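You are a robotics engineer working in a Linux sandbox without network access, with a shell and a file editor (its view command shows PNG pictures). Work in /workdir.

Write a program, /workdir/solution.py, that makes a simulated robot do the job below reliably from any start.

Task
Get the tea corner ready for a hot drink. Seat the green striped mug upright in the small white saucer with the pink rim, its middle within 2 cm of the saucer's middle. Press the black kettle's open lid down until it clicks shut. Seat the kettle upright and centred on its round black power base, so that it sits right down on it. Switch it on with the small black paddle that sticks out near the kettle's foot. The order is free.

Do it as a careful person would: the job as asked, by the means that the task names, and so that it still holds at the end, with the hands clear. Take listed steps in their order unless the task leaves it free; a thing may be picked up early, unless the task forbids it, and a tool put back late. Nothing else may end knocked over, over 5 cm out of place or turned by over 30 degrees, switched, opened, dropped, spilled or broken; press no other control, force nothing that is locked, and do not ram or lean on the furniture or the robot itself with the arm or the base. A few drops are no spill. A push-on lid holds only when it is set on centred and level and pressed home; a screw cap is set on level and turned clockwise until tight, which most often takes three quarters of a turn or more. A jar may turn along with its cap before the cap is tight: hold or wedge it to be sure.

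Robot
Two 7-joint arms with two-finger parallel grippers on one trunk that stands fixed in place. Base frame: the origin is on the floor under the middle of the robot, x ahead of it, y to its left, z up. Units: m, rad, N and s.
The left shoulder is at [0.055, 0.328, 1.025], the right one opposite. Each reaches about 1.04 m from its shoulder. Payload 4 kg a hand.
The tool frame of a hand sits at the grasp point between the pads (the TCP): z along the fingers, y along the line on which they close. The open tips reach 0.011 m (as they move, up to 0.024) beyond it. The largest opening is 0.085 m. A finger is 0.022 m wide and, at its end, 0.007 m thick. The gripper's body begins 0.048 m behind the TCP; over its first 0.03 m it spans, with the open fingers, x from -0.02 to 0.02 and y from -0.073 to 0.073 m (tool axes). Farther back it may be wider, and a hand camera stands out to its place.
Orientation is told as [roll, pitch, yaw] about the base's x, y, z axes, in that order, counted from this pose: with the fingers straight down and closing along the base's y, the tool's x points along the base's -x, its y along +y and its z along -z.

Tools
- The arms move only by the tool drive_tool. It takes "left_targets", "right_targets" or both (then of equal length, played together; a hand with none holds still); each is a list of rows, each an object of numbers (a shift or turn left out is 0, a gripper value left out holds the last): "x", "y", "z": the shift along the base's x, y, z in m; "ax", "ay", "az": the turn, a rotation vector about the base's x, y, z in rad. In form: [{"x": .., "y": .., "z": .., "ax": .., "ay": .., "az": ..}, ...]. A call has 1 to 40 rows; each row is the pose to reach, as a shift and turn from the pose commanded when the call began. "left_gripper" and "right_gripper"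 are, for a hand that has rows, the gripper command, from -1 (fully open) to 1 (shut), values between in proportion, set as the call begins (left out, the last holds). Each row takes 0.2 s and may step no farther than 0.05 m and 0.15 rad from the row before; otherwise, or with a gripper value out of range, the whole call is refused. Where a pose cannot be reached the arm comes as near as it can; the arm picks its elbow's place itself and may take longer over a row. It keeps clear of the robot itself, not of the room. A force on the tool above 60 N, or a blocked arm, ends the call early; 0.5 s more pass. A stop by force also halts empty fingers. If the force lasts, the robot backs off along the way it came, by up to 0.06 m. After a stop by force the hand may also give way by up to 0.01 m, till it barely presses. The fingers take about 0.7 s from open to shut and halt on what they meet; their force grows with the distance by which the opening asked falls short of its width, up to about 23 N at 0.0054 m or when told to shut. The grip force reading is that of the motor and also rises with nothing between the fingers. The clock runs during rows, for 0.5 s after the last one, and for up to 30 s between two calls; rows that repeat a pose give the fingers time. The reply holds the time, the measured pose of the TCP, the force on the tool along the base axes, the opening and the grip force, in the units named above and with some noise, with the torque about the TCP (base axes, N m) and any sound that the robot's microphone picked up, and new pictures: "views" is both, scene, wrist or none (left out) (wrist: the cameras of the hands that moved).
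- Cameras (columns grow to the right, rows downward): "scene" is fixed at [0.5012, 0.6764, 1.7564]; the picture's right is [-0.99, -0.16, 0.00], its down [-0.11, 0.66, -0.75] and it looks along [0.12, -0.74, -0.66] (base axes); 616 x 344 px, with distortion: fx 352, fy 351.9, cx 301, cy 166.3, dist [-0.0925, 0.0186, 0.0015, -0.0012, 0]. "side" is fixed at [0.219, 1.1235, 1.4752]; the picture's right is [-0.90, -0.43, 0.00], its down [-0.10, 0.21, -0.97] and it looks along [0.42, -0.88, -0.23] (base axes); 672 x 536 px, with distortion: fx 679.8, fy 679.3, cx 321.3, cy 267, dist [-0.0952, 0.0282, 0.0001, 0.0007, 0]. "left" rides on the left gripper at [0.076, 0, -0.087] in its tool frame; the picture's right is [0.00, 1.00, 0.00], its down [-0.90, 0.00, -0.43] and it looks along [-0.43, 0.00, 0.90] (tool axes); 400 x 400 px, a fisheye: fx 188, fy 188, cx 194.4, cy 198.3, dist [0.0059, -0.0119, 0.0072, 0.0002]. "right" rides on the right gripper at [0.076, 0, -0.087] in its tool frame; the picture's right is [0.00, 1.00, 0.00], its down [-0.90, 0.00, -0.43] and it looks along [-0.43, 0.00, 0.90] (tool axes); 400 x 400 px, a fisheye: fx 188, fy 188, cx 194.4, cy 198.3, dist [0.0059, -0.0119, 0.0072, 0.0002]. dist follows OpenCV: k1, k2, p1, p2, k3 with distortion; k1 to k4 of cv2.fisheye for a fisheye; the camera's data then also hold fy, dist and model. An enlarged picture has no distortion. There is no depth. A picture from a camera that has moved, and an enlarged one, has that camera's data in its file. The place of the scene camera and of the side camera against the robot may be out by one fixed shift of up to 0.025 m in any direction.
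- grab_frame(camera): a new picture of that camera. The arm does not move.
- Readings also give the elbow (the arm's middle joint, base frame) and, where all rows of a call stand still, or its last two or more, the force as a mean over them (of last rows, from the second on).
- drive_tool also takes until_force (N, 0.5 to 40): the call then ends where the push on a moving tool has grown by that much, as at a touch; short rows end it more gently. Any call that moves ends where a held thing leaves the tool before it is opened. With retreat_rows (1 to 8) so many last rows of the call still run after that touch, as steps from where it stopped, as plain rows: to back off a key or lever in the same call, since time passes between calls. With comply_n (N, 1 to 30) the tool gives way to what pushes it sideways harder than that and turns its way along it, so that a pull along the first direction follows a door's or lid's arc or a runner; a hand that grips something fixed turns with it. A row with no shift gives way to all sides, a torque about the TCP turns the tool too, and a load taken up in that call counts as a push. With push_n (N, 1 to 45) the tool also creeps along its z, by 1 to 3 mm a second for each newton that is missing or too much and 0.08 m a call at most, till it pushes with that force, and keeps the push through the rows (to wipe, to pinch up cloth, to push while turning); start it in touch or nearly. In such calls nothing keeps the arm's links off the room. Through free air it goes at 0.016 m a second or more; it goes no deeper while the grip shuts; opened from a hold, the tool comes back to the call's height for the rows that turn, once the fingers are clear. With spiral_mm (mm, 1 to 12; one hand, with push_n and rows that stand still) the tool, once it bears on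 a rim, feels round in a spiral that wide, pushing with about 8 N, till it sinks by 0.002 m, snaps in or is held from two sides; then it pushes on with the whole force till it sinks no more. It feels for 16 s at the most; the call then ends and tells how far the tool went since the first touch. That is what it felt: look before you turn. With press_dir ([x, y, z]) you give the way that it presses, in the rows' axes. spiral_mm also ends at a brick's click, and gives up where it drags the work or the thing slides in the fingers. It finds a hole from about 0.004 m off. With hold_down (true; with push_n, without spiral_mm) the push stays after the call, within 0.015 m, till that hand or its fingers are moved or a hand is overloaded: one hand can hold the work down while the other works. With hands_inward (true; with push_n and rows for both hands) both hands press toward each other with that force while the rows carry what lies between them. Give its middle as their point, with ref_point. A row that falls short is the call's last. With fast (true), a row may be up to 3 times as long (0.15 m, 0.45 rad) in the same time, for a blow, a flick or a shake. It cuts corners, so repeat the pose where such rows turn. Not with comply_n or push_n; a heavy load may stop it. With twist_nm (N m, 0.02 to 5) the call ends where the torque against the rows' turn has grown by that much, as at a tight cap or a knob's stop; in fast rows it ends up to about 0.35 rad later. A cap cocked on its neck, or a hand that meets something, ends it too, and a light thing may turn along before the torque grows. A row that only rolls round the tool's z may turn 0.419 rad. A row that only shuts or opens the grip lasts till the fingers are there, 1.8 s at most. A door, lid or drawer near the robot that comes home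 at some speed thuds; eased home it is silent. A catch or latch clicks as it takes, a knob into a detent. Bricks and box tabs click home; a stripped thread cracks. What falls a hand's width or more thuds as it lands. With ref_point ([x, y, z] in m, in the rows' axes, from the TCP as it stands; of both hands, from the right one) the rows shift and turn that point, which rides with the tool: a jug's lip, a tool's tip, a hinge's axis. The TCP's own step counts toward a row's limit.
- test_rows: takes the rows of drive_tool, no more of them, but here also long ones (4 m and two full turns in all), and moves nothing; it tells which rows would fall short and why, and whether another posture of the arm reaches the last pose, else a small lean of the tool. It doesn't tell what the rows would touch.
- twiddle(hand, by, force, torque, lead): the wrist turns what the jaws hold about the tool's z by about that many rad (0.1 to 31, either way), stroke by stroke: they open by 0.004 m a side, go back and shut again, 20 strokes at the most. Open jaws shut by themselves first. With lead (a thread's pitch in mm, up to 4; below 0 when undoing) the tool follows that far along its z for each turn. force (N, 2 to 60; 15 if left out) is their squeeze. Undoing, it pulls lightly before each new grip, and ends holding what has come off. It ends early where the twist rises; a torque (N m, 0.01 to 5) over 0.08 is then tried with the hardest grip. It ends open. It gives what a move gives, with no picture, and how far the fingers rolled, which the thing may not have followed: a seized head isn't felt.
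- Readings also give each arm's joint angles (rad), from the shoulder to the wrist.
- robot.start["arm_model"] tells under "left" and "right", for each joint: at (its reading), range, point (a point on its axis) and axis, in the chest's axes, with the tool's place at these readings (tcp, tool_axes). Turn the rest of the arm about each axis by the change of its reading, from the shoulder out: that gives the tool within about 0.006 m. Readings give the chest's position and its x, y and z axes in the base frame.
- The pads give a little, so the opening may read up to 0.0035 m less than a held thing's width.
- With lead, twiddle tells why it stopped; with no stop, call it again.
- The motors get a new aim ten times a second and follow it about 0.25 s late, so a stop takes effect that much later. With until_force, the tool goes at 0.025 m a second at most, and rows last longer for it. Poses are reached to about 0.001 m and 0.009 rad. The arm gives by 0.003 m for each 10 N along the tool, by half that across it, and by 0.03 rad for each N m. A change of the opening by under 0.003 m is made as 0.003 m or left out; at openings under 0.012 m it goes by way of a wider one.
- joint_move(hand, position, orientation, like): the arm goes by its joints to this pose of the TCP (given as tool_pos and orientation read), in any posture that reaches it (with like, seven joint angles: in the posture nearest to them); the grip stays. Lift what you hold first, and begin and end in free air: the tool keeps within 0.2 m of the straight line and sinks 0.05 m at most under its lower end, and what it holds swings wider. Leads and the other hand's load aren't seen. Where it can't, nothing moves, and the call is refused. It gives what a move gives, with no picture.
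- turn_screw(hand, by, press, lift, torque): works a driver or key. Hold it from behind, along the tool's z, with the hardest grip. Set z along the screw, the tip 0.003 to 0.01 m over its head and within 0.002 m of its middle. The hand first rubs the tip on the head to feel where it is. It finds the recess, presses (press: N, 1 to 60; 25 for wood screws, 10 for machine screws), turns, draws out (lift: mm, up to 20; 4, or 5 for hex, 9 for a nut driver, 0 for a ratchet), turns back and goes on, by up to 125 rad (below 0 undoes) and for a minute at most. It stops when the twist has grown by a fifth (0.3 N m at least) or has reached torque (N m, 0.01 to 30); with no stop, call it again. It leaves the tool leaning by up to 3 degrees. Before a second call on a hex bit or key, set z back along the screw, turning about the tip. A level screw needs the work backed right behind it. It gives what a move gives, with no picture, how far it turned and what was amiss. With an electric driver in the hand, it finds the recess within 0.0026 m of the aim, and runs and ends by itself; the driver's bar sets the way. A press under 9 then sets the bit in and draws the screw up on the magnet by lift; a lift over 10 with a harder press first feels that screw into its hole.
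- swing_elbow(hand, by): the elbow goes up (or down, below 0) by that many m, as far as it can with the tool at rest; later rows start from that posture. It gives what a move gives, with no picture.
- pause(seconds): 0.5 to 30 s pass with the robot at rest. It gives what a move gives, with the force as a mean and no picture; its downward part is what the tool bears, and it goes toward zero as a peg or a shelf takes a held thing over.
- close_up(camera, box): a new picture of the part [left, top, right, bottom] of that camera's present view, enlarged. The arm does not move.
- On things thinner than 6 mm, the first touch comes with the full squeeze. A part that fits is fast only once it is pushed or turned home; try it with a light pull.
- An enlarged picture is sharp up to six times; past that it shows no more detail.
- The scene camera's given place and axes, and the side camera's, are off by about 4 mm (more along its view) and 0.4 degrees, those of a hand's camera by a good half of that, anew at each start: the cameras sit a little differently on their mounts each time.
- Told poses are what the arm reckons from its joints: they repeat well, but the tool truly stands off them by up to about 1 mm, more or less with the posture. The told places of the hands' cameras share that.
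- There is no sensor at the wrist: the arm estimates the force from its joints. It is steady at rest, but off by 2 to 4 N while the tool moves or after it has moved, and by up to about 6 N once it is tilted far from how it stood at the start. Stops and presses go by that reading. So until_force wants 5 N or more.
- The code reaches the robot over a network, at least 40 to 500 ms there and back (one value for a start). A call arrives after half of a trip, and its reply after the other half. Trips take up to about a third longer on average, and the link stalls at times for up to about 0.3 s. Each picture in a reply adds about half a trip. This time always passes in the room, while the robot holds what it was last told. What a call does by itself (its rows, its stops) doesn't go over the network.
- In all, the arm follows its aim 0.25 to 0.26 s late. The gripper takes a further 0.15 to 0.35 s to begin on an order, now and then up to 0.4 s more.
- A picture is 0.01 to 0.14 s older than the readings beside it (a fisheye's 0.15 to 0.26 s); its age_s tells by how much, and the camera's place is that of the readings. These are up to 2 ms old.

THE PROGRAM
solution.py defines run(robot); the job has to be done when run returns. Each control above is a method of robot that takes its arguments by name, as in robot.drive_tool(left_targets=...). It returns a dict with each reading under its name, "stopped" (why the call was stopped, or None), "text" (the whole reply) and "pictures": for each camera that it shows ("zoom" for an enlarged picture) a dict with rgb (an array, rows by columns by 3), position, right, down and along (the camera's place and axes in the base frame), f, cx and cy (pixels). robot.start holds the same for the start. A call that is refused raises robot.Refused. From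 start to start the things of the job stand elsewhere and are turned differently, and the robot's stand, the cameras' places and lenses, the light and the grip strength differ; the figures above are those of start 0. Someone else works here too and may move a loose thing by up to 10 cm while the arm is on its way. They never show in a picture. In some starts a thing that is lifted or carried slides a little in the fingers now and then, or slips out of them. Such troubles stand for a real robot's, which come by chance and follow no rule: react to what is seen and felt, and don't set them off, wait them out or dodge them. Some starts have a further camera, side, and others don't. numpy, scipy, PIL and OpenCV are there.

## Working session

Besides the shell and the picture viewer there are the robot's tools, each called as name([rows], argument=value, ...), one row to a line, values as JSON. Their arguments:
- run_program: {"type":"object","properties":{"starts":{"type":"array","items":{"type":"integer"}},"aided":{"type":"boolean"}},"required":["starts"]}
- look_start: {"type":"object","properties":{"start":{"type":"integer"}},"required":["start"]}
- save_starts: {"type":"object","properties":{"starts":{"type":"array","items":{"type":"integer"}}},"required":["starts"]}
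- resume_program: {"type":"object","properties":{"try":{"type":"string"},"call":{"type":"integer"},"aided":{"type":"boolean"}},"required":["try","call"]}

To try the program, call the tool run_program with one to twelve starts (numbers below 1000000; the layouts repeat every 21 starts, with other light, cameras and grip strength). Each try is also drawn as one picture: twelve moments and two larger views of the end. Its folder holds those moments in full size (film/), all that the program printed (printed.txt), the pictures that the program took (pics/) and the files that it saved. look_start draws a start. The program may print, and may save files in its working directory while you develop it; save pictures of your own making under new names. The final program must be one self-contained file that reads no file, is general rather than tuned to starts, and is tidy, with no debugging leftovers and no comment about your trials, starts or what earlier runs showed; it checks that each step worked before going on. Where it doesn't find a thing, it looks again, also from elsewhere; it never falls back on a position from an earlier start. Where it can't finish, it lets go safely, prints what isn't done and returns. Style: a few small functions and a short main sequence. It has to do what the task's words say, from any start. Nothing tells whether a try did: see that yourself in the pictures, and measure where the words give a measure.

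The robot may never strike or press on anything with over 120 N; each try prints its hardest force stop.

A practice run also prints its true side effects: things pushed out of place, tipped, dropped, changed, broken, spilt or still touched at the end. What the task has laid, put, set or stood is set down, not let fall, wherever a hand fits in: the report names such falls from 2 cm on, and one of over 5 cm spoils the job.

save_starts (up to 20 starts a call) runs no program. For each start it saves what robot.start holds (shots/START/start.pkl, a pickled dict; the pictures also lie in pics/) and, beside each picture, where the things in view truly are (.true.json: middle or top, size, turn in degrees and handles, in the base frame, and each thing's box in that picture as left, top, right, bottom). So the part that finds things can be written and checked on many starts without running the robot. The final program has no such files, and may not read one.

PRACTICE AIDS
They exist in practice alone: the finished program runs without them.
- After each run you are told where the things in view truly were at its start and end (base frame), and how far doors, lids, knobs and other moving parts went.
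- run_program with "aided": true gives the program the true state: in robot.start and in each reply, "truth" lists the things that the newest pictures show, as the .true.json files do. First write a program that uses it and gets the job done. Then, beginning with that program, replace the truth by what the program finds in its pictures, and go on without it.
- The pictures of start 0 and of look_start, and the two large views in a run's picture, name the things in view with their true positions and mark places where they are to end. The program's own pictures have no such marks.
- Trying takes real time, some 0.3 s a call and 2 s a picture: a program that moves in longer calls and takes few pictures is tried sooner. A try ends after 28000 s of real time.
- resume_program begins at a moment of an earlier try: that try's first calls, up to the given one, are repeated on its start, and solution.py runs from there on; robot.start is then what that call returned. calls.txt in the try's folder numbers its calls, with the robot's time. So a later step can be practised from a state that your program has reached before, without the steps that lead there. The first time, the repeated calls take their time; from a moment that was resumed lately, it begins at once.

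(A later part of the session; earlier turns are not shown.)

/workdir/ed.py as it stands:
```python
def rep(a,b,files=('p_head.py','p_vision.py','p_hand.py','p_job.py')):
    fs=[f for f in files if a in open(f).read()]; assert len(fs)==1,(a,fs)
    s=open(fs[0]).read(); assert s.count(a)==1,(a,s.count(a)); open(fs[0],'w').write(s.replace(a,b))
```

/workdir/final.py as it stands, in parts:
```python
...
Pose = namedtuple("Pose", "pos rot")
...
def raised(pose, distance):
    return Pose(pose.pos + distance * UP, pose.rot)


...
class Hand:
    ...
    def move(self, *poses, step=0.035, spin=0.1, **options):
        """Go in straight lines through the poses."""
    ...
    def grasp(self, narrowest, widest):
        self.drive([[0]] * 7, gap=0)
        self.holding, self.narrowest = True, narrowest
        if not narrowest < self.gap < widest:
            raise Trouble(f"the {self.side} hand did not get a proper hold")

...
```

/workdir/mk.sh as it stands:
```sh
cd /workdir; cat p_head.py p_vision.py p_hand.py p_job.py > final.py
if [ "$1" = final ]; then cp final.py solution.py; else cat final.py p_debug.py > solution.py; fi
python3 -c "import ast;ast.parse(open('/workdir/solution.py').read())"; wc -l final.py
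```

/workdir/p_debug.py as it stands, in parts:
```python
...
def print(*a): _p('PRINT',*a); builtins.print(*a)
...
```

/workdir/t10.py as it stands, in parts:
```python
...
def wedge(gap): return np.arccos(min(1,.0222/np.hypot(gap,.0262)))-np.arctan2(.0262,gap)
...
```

```bash
cd /workdir && tail -n 20 runs/036*/log.txt runs/037*/log.txt; sh mk.sh final
```

```text
==> runs/036_start145/log.txt <==
[ 0.48  -0.077  1.111] Fz -11.8 gap 0.0295 None | K [0.569, -0.048, 1.083] -156.0 tilt 18 [0.947, 1.218] None
[ 0.48  -0.077  1.083] Fz -9.4 gap 0.0292 stopped in row 12 (right hand) | K [0.569, -0.046, 1.057] -155.0 tilt 19 [0.919, 1.194] [0.735, -0.416, 0.962]
[ 0.484 -0.077  1.088] Fz 2.8 gap 0.0536 None | K [0.573, -0.085, 1.048] 170.0 tilt 1 [0.943, 1.153] None
[ 0.479 -0.184  1.106] Fz 2.7 gap 0.0533 None | K [0.569, -0.082, 1.047] 180.0 tilt 0 [0.945, 1.15] None

==> runs/037_start128/log.txt <==
[ 0.698 -0.272  1.12 ] Fz -0.2 gap 0.0207 None | K [0.749, -0.208, 1.07] -112.0 tilt 28 [0.938, 1.202] None
[ 0.699 -0.277  1.116] Fz -0.4 gap 0.0204 None | K [0.759, -0.228, 1.06] -136.0 tilt 9 [0.94, 1.18] None
[ 0.697 -0.276  1.112] Fz -6.8 gap 0.0204 stopped in row 4 (right hand): | K [0.758, -0.226, 1.057] -137.0 tilt 6 [0.941, 1.173] None
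[ 0.697 -0.276  1.109] Fz 2.6 gap 0.0447 None | K [0.751, -0.234, 1.051] -138.0 tilt 3 [0.944, 1.159] None
[ 0.662 -0.38   1.133] Fz 2.0 gap 0.0447 None | K [0.751, -0.234, 1.051] -138.0 tilt 3 [0.944, 1.159] None
809 final.py
```

```bash
cd /workdir && cat > probe.py <<'E'

def run(robot):
    s=robot.start
    s['pictures']={'right':robot.grab_frame(camera='right')['pictures']['right']}
    h=Hand(robot,'right')
    out=open('log.txt','w'); d=h.drive
    print('grip force',s['right_grasp_force'],'z',h.pose.rot[:,2].round(2),'y',h.pose.rot[:,1].round(2),file=out)
    def show():
        T={t['name']+('_top' if 'top' in t else ''):t for t in robot.grab_frame(camera='scene')['truth']}; k=T['kettle']
        print(h.pose.pos.round(3),'Fz',h.push,'gap',h.gap,h.stopped and h.stopped[:30],'| K',k['centre'],k['yaw'],'tilt',k['tilt'],k['foot_top_z'],'handle in tool',((k['handles'][0]-h.pose.pos)@h.pose.rot*1000).round(0),file=out,flush=True)
    def drive(*a,**k): d(*a,**k); show()
    h.drive=drive; show()
    for i in range(6): h.drive([[0,0,.007]])
    for i in range(3): h.drive([[0]]*5)
E
cat final.py probe.py > solution.py
```

```text
(no output)
```

resume_program(try="033_start145", call=51, aided=true)

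```text
start 145: the program ran to its end; ended at 132 s after 20 calls; force stops 0; side effects: kettle is still touched; picture: runs/038_start145/film.png
truly, at the start (base frame, m): green mug middle [0.538, 0.323, 0.993], turned 180.0 degrees; rose saucer middle [0.746, 0.05, 0.955], turned -166.0 degrees; kettle lid middle [0.544, -0.08, 1.209], turned to 81.9 degrees (shut 0.0, open 82.0); kettle middle [0.566, -0.08, 1.047], turned 180.0 degrees; kettle base top [0.735, -0.416, 0.962], turned 39.0 degrees; kettle switch middle [0.542, 0.013, 0.967], turned to -0.0 degrees (shut 0.0, open 14.0); kettle base middle [0.735, -0.416, 0.956], turned 109.0 degrees
truly, at the end (base frame, m): green mug middle [0.538, 0.323, 0.993], turned 180.0 degrees; rose saucer middle [0.746, 0.05, 0.955], turned -166.0 degrees; kettle lid middle [0.578, -0.07, 1.187], turned to -0.0 degrees (shut 0.0, open 82.0); kettle middle [0.571, -0.074, 1.078], turned -176.0 degrees; kettle switch middle [0.554, 0.015, 0.991], turned to -0.0 degrees (shut 0.0, open 14.0); pull-out table middle [0.756, -0.08, 0.902], slid to 0.0 (shut 0.0, open 0.34); odds drawer middle [0.688, 0.08, 0.755], slid to 0.0 (shut 0.0, open 0.35)
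truly, parts that move: kettle lid turns from 0 (shut) to 82 (open) degrees: 81.9 at the start, 0 to 81.9 on the way, -0 at the end; kettle switch turns from 0 (shut) to 14 (open) degrees: -0 at the start, -0 to -0 on the way, -0 at the end; pull-out table slides from 0 (shut) to 340 (open) mm: 0 at the start, 0 to 0 on the way, 0 at the end; odds drawer slides from 0 (shut) to 350 (open) mm: 0 at the start, 0 to 0 on the way, 0 at the end
```

```bash
cd /workdir && tail -n 20 runs/038*/log.txt; sh mk.sh final
```

```text
grip force 44.6 z [-0.    0.98 -0.21] y [0.86 0.11 0.5 ]
[ 0.481 -0.076  1.068] Fz -5.1 gap 0.0331 None | K [0.569, -0.077, 1.054] 179.0 tilt 9 [0.937, 1.172] handle in tool [-7. -6.  3.]
[ 0.481 -0.076  1.074] Fz -11.1 gap 0.0331 None | K [0.569, -0.077, 1.061] 179.0 tilt 9 [0.944, 1.179] handle in tool [-8. -6.  3.]
[ 0.481 -0.077  1.085] Fz -10.7 gap 0.0331 None | K [0.568, -0.077, 1.072] 179.0 tilt 10 [0.954, 1.191] handle in tool [-8. -6.  3.]
[ 0.48  -0.076  1.091] Fz -3.5 gap 0.0464 None | K [0.564, -0.078, 1.048] -179.0 tilt 0 [0.945, 1.151] handle in tool [-21. -17.   3.]
[ 0.481 -0.076  1.098] Fz -11.2 gap 0.0344 None | K [0.57, -0.074, 1.064] -176.0 tilt 9 [0.944, 1.184] handle in tool [-27. -16.   3.]
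[ 0.482 -0.076  1.104] Fz -12.1 gap 0.0344 None | K [0.571, -0.074, 1.071] -176.0 tilt 9 [0.951, 1.191] handle in tool [-26. -16.   4.]
[ 0.481 -0.076  1.112] Fz -11.9 gap 0.0344 None | K [0.57, -0.075, 1.078] -176.0 tilt 10 [0.958, 1.199] handle in tool [-28. -16.   3.]
[ 0.481 -0.076  1.112] Fz -12.0 gap 0.0344 None | K [0.57, -0.074, 1.078] -176.0 tilt 10 [0.958, 1.199] handle in tool [-28. -16.   3.]
[ 0.481 -0.076  1.112] Fz -12.1 gap 0.0344 None | K [0.571, -0.074, 1.078] -176.0 tilt 10 [0.958, 1.199] handle in tool [-28. -16.   3.]
[ 0.481 -0.076  1.112] Fz -11.7 gap 0.0344 None | K [0.571, -0.074, 1.078] -176.0 tilt 10 [0.958, 1.199] handle in tool [-28. -16.   3.]
809 final.py
```

```bash
cd /workdir && cat > probe.py <<'E'

ASK=0.035
def run(robot):
    s=robot.start
    s['pictures']={'right':robot.grab_frame(camera='right')['pictures']['right']}
    h=Hand(robot,'right')
    out=open('log.txt','w'); d=h.drive; rd=h.read; last={}
    def read(r): rd(r); last['g']=r['right_grasp_force']
    h.read=read
    def show():
        T={t['name']+('_top' if 'top' in t else ''):t for t in robot.grab_frame(camera='scene')['truth']}; k=T['kettle']
        print(h.pose.pos.round(3),'Fz',h.push,'gap',h.gap,'grip',last.get('g'),h.stopped and h.stopped[:70],'| K',k['centre'],k['yaw'],'tilt',k['tilt'],k['foot_top_z'],'handle in tool',((k['handles'][0]-h.pose.pos)@h.pose.rot*1000).round(0),file=out,flush=True)
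    def drive(*a,**k): d(*a,**k); show()
    h.drive=drive; show()
    h.drive([[0]]*7,gap=ASK)
    h.move(*[raised(h.pose,z) for z in np.linspace(.0084,.042,5)],step=.016)
    p=h.pose
    for i in range(4):
        h.move(Pose(p.pos+[.06,-.1,0],p.rot),step=.016); h.move(p,step=.016)
E
cat final.py probe.py > solution.py
```

```text
(no output)
```

resume_program(try="033_start145", call=50, aided=true)

```text
start 145: the program ran to its end; ended at 142 s after 22 calls; force stops 0; side effects: kettle is still touched; picture: runs/039_start145/film.png
truly, at the start (base frame, m): green mug middle [0.538, 0.323, 0.993], turned 180.0 degrees; rose saucer middle [0.746, 0.05, 0.955], turned -166.0 degrees; kettle lid middle [0.544, -0.08, 1.209], turned to 81.9 degrees (shut 0.0, open 82.0); kettle middle [0.566, -0.08, 1.047], turned 180.0 degrees; kettle base top [0.735, -0.416, 0.962], turned 39.0 degrees; kettle switch middle [0.542, 0.013, 0.967], turned to -0.0 degrees (shut 0.0, open 14.0); kettle base middle [0.735, -0.416, 0.956], turned 109.0 degrees
truly, at the end (base frame, m): green mug middle [0.538, 0.323, 0.993], turned 180.0 degrees; rose saucer middle [0.746, 0.05, 0.955], turned -166.0 degrees; kettle lid middle [0.585, -0.055, 1.174], turned to -0.0 degrees (shut 0.0, open 82.0); kettle middle [0.563, -0.068, 1.068], turned -169.0 degrees; kettle switch middle [0.524, 0.012, 0.979], turned to 0.0 degrees (shut 0.0, open 14.0); pull-out table middle [0.756, -0.08, 0.902], slid to 0.0 (shut 0.0, open 0.34); odds drawer middle [0.688, 0.08, 0.755], slid to 0.0 (shut 0.0, open 0.35)
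truly, parts that move: kettle lid turns from 0 (shut) to 82 (open) degrees: 81.9 at the start, 0 to 81.9 on the way, -0 at the end; kettle switch turns from 0 (shut) to 14 (open) degrees: -0 at the start, -0 to -0 on the way, 0 at the end; pull-out table slides from 0 (shut) to 340 (open) mm: 0 at the start, 0 to 0 on the way, 0 at the end; odds drawer slides from 0 (shut) to 350 (open) mm: 0 at the start, 0 to 0 on the way, 0 at the end
```

resume_program(try="027_start128", call=59, aided=true)

```text
start 128: the program ran to its end; ended at 134 s after 22 calls; force stops 0; side effects: kettle is still touched; picture: runs/040_start128/film.png
truly, at the start (base frame, m): green mug middle [0.641, 0.311, 0.993], turned 180.0 degrees; rose saucer middle [0.853, 0.232, 0.955], turned -128.0 degrees; kettle lid middle [0.747, -0.023, 1.209], turned to 81.9 degrees (shut 0.0, open 82.0); kettle middle [0.769, -0.021, 1.047], turned -175.0 degrees; kettle base top [0.814, -0.31, 0.962], turned -11.0 degrees; kettle switch middle [0.736, 0.07, 0.967], turned to -0.0 degrees (shut 0.0, open 14.0)
truly, at the end (base frame, m): green mug middle [0.641, 0.311, 0.993], turned 180.0 degrees; rose saucer middle [0.853, 0.232, 0.955], turned -128.0 degrees; kettle lid middle [0.787, -0.022, 1.197], turned to -0.0 degrees (shut 0.0, open 82.0); kettle middle [0.766, -0.023, 1.09], turned -178.0 degrees; kettle base top [0.814, -0.31, 0.962], turned -11.0 degrees; kettle switch middle [0.742, 0.068, 1.007], turned to 0.0 degrees (shut 0.0, open 14.0); pull-out table middle [0.806, 0.02, 0.902], slid to 0.0 (shut 0.0, open 0.34); kettle base middle [0.814, -0.31, 0.956], turned 59.0 degrees; lid middle [1.03, -0.125, 1.118], turned 145.0 degrees; coffee jar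 middle [1.03, -0.125, 1.04], turned 145.0 degrees; biscuit tin lid middle [1.03, 0.1, 1.076], turned 180.0 degrees; biscuit tin middle [1.03, 0.1, 1.004], turned -180.0 degrees; box of green tea middle [1.005, -0.235, 0.971], turned -100.0 degrees; odds drawer middle [0.738, 0.18, 0.755], slid to 0.0 (shut 0.0, open 0.35)
truly, parts that move: kettle lid turns from 0 (shut) to 82 (open) degrees: 81.9 at the start, -0 to 81.9 on the way, -0 at the end; kettle switch turns from 0 (shut) to 14 (open) degrees: -0 at the start, -0 to -0 on the way, 0 at the end; pull-out table slides from 0 (shut) to 340 (open) mm: 0 at the start, 0 to 0 on the way, 0 at the end; tea box lid turns from 0 (shut) to 92 (open) degrees: -0 at the start, -0 to -0 on the way, -0 at the end; egg cup drawer slides from 0 (shut) to 350 (open) mm: 0 at the start, 0 to 0 on the way, 0 at the end; odds drawer slides from 0 (shut) to 350 (open) mm: 0 at the start, 0 to 0 on the way, 0 at the end
```

```bash
cd /workdir && tail -n 20 runs/039*/log.txt runs/040*/log.txt; sh mk.sh final
```

```text
==> runs/039_start145/log.txt <==
[ 0.481 -0.076  1.07 ] Fz 4.4 gap 0.0625 grip None None | K [0.567, -0.078, 1.047] 179.0 tilt 0 [0.945, 1.15] handle in tool [-5. -4.  1.]
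[ 0.481 -0.077  1.07 ] Fz 2.6 gap 0.04 grip 26.4 None | K [0.566, -0.078, 1.048] 179.0 tilt 1 [0.944, 1.152] handle in tool [-5. -5.  1.]
[ 0.481 -0.077  1.112] Fz -11.6 gap 0.0412 grip 23.1 None | K [0.565, -0.072, 1.07] -175.0 tilt 2 [0.965, 1.176] handle in tool [-20. -16.   2.]
[ 0.541 -0.177  1.112] Fz -11.9 gap 0.04 grip 22.1 None | K [0.625, -0.166, 1.069] -169.0 tilt 4 [0.959, 1.179] handle in tool [-23. -18.   1.]
[ 0.481 -0.076  1.112] Fz -11.0 gap 0.0396 grip 22.1 None | K [0.565, -0.068, 1.068] -171.0 tilt 5 [0.959, 1.178] handle in tool [-24. -18.   0.]
[ 0.541 -0.178  1.111] Fz -11.7 gap 0.0396 grip 22.4 None | K [0.625, -0.169, 1.068] -170.0 tilt 5 [0.957, 1.178] handle in tool [-24. -18.   1.]
[ 0.48  -0.076  1.111] Fz -10.7 gap 0.0396 grip 21.9 None | K [0.564, -0.065, 1.067] -169.0 tilt 4 [0.958, 1.176] handle in tool [-24. -18.   1.]
[ 0.542 -0.178  1.112] Fz -12.4 gap 0.0396 grip 21.7 None | K [0.625, -0.168, 1.068] -170.0 tilt 5 [0.959, 1.177] handle in tool [-23. -19.   0.]
[ 0.48  -0.076  1.112] Fz -11.8 gap 0.0396 grip 21.6 None | K [0.563, -0.065, 1.068] -168.0 tilt 4 [0.958, 1.178] handle in tool [-23. -17.   1.]
[ 0.541 -0.178  1.111] Fz -11.7 gap 0.0396 grip 21.5 None | K [0.625, -0.169, 1.068] -170.0 tilt 5 [0.957, 1.178] handle in tool [-24. -18.   0.]
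[ 0.48  -0.077  1.112] Fz -10.8 gap 0.0396 grip 22.0 None | K [0.563, -0.065, 1.068] -168.0 tilt 5 [0.959, 1.177] handle in tool [-24. -18.  -0.]

==> runs/040_start128/log.txt <==
[ 0.681 -0.028  1.07 ] Fz 3.6 gap 0.0621 grip None None | K [0.769, -0.021, 1.047] -175.0 tilt 0 [0.945, 1.15] handle in tool [-5. -2.  0.]
[ 0.681 -0.029  1.07 ] Fz 5.4 gap 0.0405 grip 16.2 None | K [0.767, -0.021, 1.048] -175.0 tilt 1 [0.943, 1.153] handle in tool [-5. -4.  2.]
[ 0.68  -0.028  1.112] Fz -12.9 gap 0.0411 grip 18.5 None | K [0.767, -0.021, 1.089] -176.0 tilt 1 [0.984, 1.194] handle in tool [-7. -5.  2.]
[ 0.741 -0.128  1.104] Fz -7.3 gap 0.0435 grip 25.7 None | K [0.822, -0.13, 1.052] -180.0 tilt 3 [0.945, 1.16] handle in tool [-24. -20.   5.]
[ 0.68  -0.028  1.119] Fz -11.4 gap 0.0411 grip 18.1 None | K [0.767, -0.027, 1.08] -178.0 tilt 3 [0.971, 1.189] handle in tool [-22. -17.   3.]
[ 0.742 -0.129  1.091] Fz -1.0 gap 0.0411 grip 18.7 None | K [0.826, -0.135, 1.048] 178.0 tilt 0 [0.945, 1.15] handle in tool [-22. -17.   2.]
[ 0.68  -0.028  1.134] Fz -11.1 gap 0.0417 grip 19.1 None | K [0.766, -0.028, 1.093] -177.0 tilt 3 [0.986, 1.2] handle in tool [-22. -17.   3.]
[ 0.742 -0.129  1.093] Fz -5.1 gap 0.0411 grip 19.1 None | K [0.826, -0.126, 1.048] -180.0 tilt 0 [0.945, 1.151] handle in tool [-22. -17.   9.]
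[ 0.678 -0.028  1.132] Fz -10.9 gap 0.0411 grip 18.4 None | K [0.764, -0.02, 1.09] -177.0 tilt 2 [0.983, 1.197] handle in tool [-22. -16.   9.]
[ 0.742 -0.128  1.093] Fz 0.1 gap 0.0411 grip 18.5 None | K [0.826, -0.127, 1.048] 179.0 tilt 0 [0.945, 1.151] handle in tool [-22. -17.   9.]
[ 0.68  -0.028  1.132] Fz -11.7 gap 0.0411 grip 18.3 None | K [0.766, -0.022, 1.089] -178.0 tilt 3 [0.982, 1.197] handle in tool [-22. -17.  10.]
809 final.py
```

```bash
cd /workdir && sed -i 's/^ASK=.*/ASK=0.030/; s/\[.06,-.1,0\]/[.01,-.1,0]/; s/range(4)/range(3)/' probe.py && cat final.py probe.py > solution.py
```

```text
(no output)
```

resume_program(try="033_start145", call=50, aided=true)

```text
start 145: the program ran to its end; ended at 137 s after 18 calls; force stops 0; side effects: kettle is still touched; picture: runs/041_start145/film.png
truly, at the start (base frame, m): green mug middle [0.538, 0.323, 0.993], turned 180.0 degrees; rose saucer middle [0.746, 0.05, 0.955], turned -166.0 degrees; kettle lid middle [0.544, -0.08, 1.209], turned to 81.9 degrees (shut 0.0, open 82.0); kettle middle [0.566, -0.08, 1.047], turned 180.0 degrees; kettle base top [0.735, -0.416, 0.962], turned 39.0 degrees; kettle switch middle [0.542, 0.013, 0.967], turned to -0.0 degrees (shut 0.0, open 14.0); kettle base middle [0.735, -0.416, 0.956], turned 109.0 degrees
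truly, at the end (base frame, m): green mug middle [0.538, 0.323, 0.993], turned 180.0 degrees; rose saucer middle [0.746, 0.05, 0.955], turned -166.0 degrees; kettle lid middle [0.585, -0.078, 1.177], turned to -0.0 degrees (shut 0.0, open 82.0); kettle middle [0.568, -0.079, 1.069], turned 179.0 degrees; kettle switch middle [0.551, 0.013, 0.986], turned to 0.0 degrees (shut 0.0, open 14.0); pull-out table middle [0.756, -0.08, 0.902], slid to 0.0 (shut 0.0, open 0.34); odds drawer middle [0.688, 0.08, 0.755], slid to 0.0 (shut 0.0, open 0.35)
truly, parts that move: kettle lid turns from 0 (shut) to 82 (open) degrees: 81.9 at the start, -0 to 81.9 on the way, -0 at the end; kettle switch turns from 0 (shut) to 14 (open) degrees: -0 at the start, -0 to -0 on the way, 0 at the end; pull-out table slides from 0 (shut) to 340 (open) mm: 0 at the start, 0 to 0 on the way, 0 at the end; odds drawer slides from 0 (shut) to 350 (open) mm: 0 at the start, 0 to 0 on the way, 0 at the end
```

resume_program(try="027_start128", call=59, aided=true)

```text
start 128: the program ran to its end; ended at 128 s after 18 calls; force stops 0; side effects: kettle is still touched; picture: runs/042_start128/film.png
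truly, at the start (base frame, m): green mug middle [0.641, 0.311, 0.993], turned 180.0 degrees; rose saucer middle [0.853, 0.232, 0.955], turned -128.0 degrees; kettle lid middle [0.747, -0.023, 1.209], turned to 81.9 degrees (shut 0.0, open 82.0); kettle middle [0.769, -0.021, 1.047], turned -175.0 degrees; kettle base top [0.814, -0.31, 0.962], turned -11.0 degrees; kettle switch middle [0.736, 0.07, 0.967], turned to -0.0 degrees (shut 0.0, open 14.0)
truly, at the end (base frame, m): green mug middle [0.641, 0.311, 0.993], turned 180.0 degrees; rose saucer middle [0.853, 0.232, 0.955], turned -128.0 degrees; kettle lid middle [0.787, -0.018, 1.198], turned to -0.0 degrees (shut 0.0, open 82.0); kettle middle [0.766, -0.019, 1.091], turned -175.0 degrees; kettle base top [0.814, -0.31, 0.962], turned -11.0 degrees; kettle switch middle [0.736, 0.071, 1.009], turned to 0.0 degrees (shut 0.0, open 14.0); pull-out table middle [0.806, 0.02, 0.902], slid to 0.0 (shut 0.0, open 0.34); kettle base middle [0.814, -0.31, 0.956], turned 59.0 degrees; lid middle [1.03, -0.125, 1.118], turned 145.0 degrees; coffee jar middle [1.03, -0.125, 1.04], turned 145.0 degrees; biscuit tin lid middle [1.03, 0.1, 1.076], turned 180.0 degrees; biscuit tin middle [1.03, 0.1, 1.004], turned -180.0 degrees; box of green tea middle [1.005, -0.235, 0.971], turned -100.0 degrees; odds drawer middle [0.738, 0.18, 0.755], slid to 0.0 (shut 0.0, open 0.35); steel tray middle [1.035, -0.245, 0.955], turned -180.0 degrees
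truly, parts that move: kettle lid turns from 0 (shut) to 82 (open) degrees: 81.9 at the start, -0 to 81.9 on the way, -0 at the end; kettle switch turns from 0 (shut) to 14 (open) degrees: -0 at the start, -0 to -0 on the way, 0 at the end; pull-out table slides from 0 (shut) to 340 (open) mm: 0 at the start, 0 to 0 on the way, 0 at the end; odds drawer slides from 0 (shut) to 350 (open) mm: 0 at the start, 0 to 0 on the way, 0 at the end; egg cup drawer slides from 0 (shut) to 350 (open) mm: 0 at the start, 0 to 0 on the way, 0 at the end; tea box lid turns from 0 (shut) to 92 (open) degrees: -0 at the start, -0 to -0 on the way, -0 at the end
```

```bash
cd /workdir && tail -n 20 runs/041*/log.txt runs/042*/log.txt; sh mk.sh final
```

```text
==> runs/041_start145/log.txt <==
[ 0.481 -0.076  1.07 ] Fz 4.4 gap 0.0625 grip None None | K [0.567, -0.078, 1.047] 179.0 tilt 0 [0.945, 1.15] handle in tool [-5. -4.  1.]
[ 0.479 -0.076  1.069] Fz 3.1 gap 0.038 grip 41.1 None | K [0.565, -0.079, 1.049] 178.0 tilt 2 [0.942, 1.156] handle in tool [-5. -5.  2.]
[ 0.481 -0.077  1.11 ] Fz -10.5 gap 0.0367 grip 35.8 None | K [0.567, -0.079, 1.077] 179.0 tilt 4 [0.968, 1.185] handle in tool [-18. -12.   3.]
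[ 0.491 -0.177  1.112] Fz -12.3 gap 0.0367 grip 34.6 None | K [0.579, -0.18, 1.081] 179.0 tilt 6 [0.969, 1.193] handle in tool [-18. -13.   3.]
[ 0.481 -0.077  1.11 ] Fz -11.3 gap 0.0364 grip 28.0 None | K [0.567, -0.081, 1.073] 179.0 tilt 4 [0.963, 1.183] handle in tool [-22. -15.   4.]
[ 0.491 -0.176  1.11 ] Fz -10.6 gap 0.0367 grip 28.8 None | K [0.577, -0.179, 1.071] 179.0 tilt 3 [0.963, 1.18] handle in tool [-23. -15.   4.]
[ 0.481 -0.077  1.109] Fz -11.3 gap 0.0367 grip 29.8 None | K [0.567, -0.08, 1.07] 180.0 tilt 3 [0.962, 1.178] handle in tool [-23. -16.   4.]
[ 0.49  -0.177  1.109] Fz -10.5 gap 0.036 grip 26.1 None | K [0.577, -0.179, 1.069] 179.0 tilt 4 [0.958, 1.18] handle in tool [-25. -16.   5.]
[ 0.481 -0.076  1.11 ] Fz -12.3 gap 0.036 grip 25.8 None | K [0.568, -0.077, 1.069] 180.0 tilt 4 [0.959, 1.18] handle in tool [-26. -16.   5.]

==> runs/042_start128/log.txt <==
[ 0.681 -0.028  1.07 ] Fz 3.6 gap 0.0621 grip None None | K [0.769, -0.021, 1.047] -175.0 tilt 0 [0.945, 1.15] handle in tool [-5. -2.  0.]
[ 0.68  -0.029  1.07 ] Fz 3.5 gap 0.0396 grip 27.0 None | K [0.767, -0.021, 1.048] -175.0 tilt 1 [0.943, 1.154] handle in tool [-5. -5.  2.]
[ 0.68  -0.028  1.11 ] Fz -12.5 gap 0.0396 grip 26.4 None | K [0.767, -0.021, 1.09] -175.0 tilt 3 [0.983, 1.198] handle in tool [-6. -5.  2.]
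[ 0.691 -0.128  1.111] Fz -11.5 gap 0.0396 grip 26.3 None | K [0.778, -0.122, 1.092] -177.0 tilt 3 [0.984, 1.2] handle in tool [-5. -5.  3.]
[ 0.68  -0.028  1.11 ] Fz -9.9 gap 0.0396 grip 26.6 None | K [0.765, -0.017, 1.09] -174.0 tilt 2 [0.983, 1.196] handle in tool [-6. -5.  3.]
[ 0.69  -0.129  1.11 ] Fz -11.2 gap 0.0396 grip 26.4 None | K [0.776, -0.124, 1.09] -177.0 tilt 2 [0.983, 1.197] handle in tool [-4. -4.  2.]
[ 0.68  -0.028  1.11 ] Fz -11.6 gap 0.0396 grip 26.9 None | K [0.766, -0.019, 1.09] -174.0 tilt 2 [0.983, 1.196] handle in tool [-5. -5.  2.]
[ 0.69  -0.128  1.11 ] Fz -12.6 gap 0.0396 grip 26.6 None | K [0.776, -0.122, 1.09] -176.0 tilt 2 [0.982, 1.197] handle in tool [-4. -5.  2.]
[ 0.68  -0.028  1.111] Fz -11.5 gap 0.0396 grip 26.5 None | K [0.766, -0.019, 1.091] -175.0 tilt 2 [0.984, 1.197] handle in tool [-5. -4.  3.]
809 final.py
```

```bash
cd /workdir && cp old8/p_*.py . && python3 - <<'E'
from ed import rep
rep('''    def grasp(self, narrowest, widest):
        self.drive([[0]] * 7, gap=0)
''','''    def grasp(self, narrowest, widest, shut_to=0.0):
        self.drive([[0]] * 7, gap=shut_to)
''')
rep("hand.grasp(0.028, 0.05)","hand.grasp(0.032, 0.05, shut_to=0.03)")
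rep('''# and the other from without: the full kettle then can't swing forward between them.
''','''# and the other from without: the full kettle then can't swing forward between them.
# They are shut only part of the way, so that they can't twist the handle out of the wedge.
''')
E
sh mk.sh final; awk 'length>120' final.py; diff solution.py runs/034_start159/solution.py; mkdir -p old9; cp p_*.py old9/
```

```text
803 final.py
423,424c423,424
<     def grasp(self, narrowest, widest, shut_to=0.0):
<         self.drive([[0]] * 7, gap=shut_to)
---
>     def grasp(self, narrowest, widest):
>         self.drive([[0]] * 7, gap=0)
596d595
< # They are shut only part of the way, so that they can't twist the handle out of the wedge.
740c739
<     hand.grasp(0.032, 0.05, shut_to=0.03)
---
>     hand.grasp(0.028, 0.05)
```

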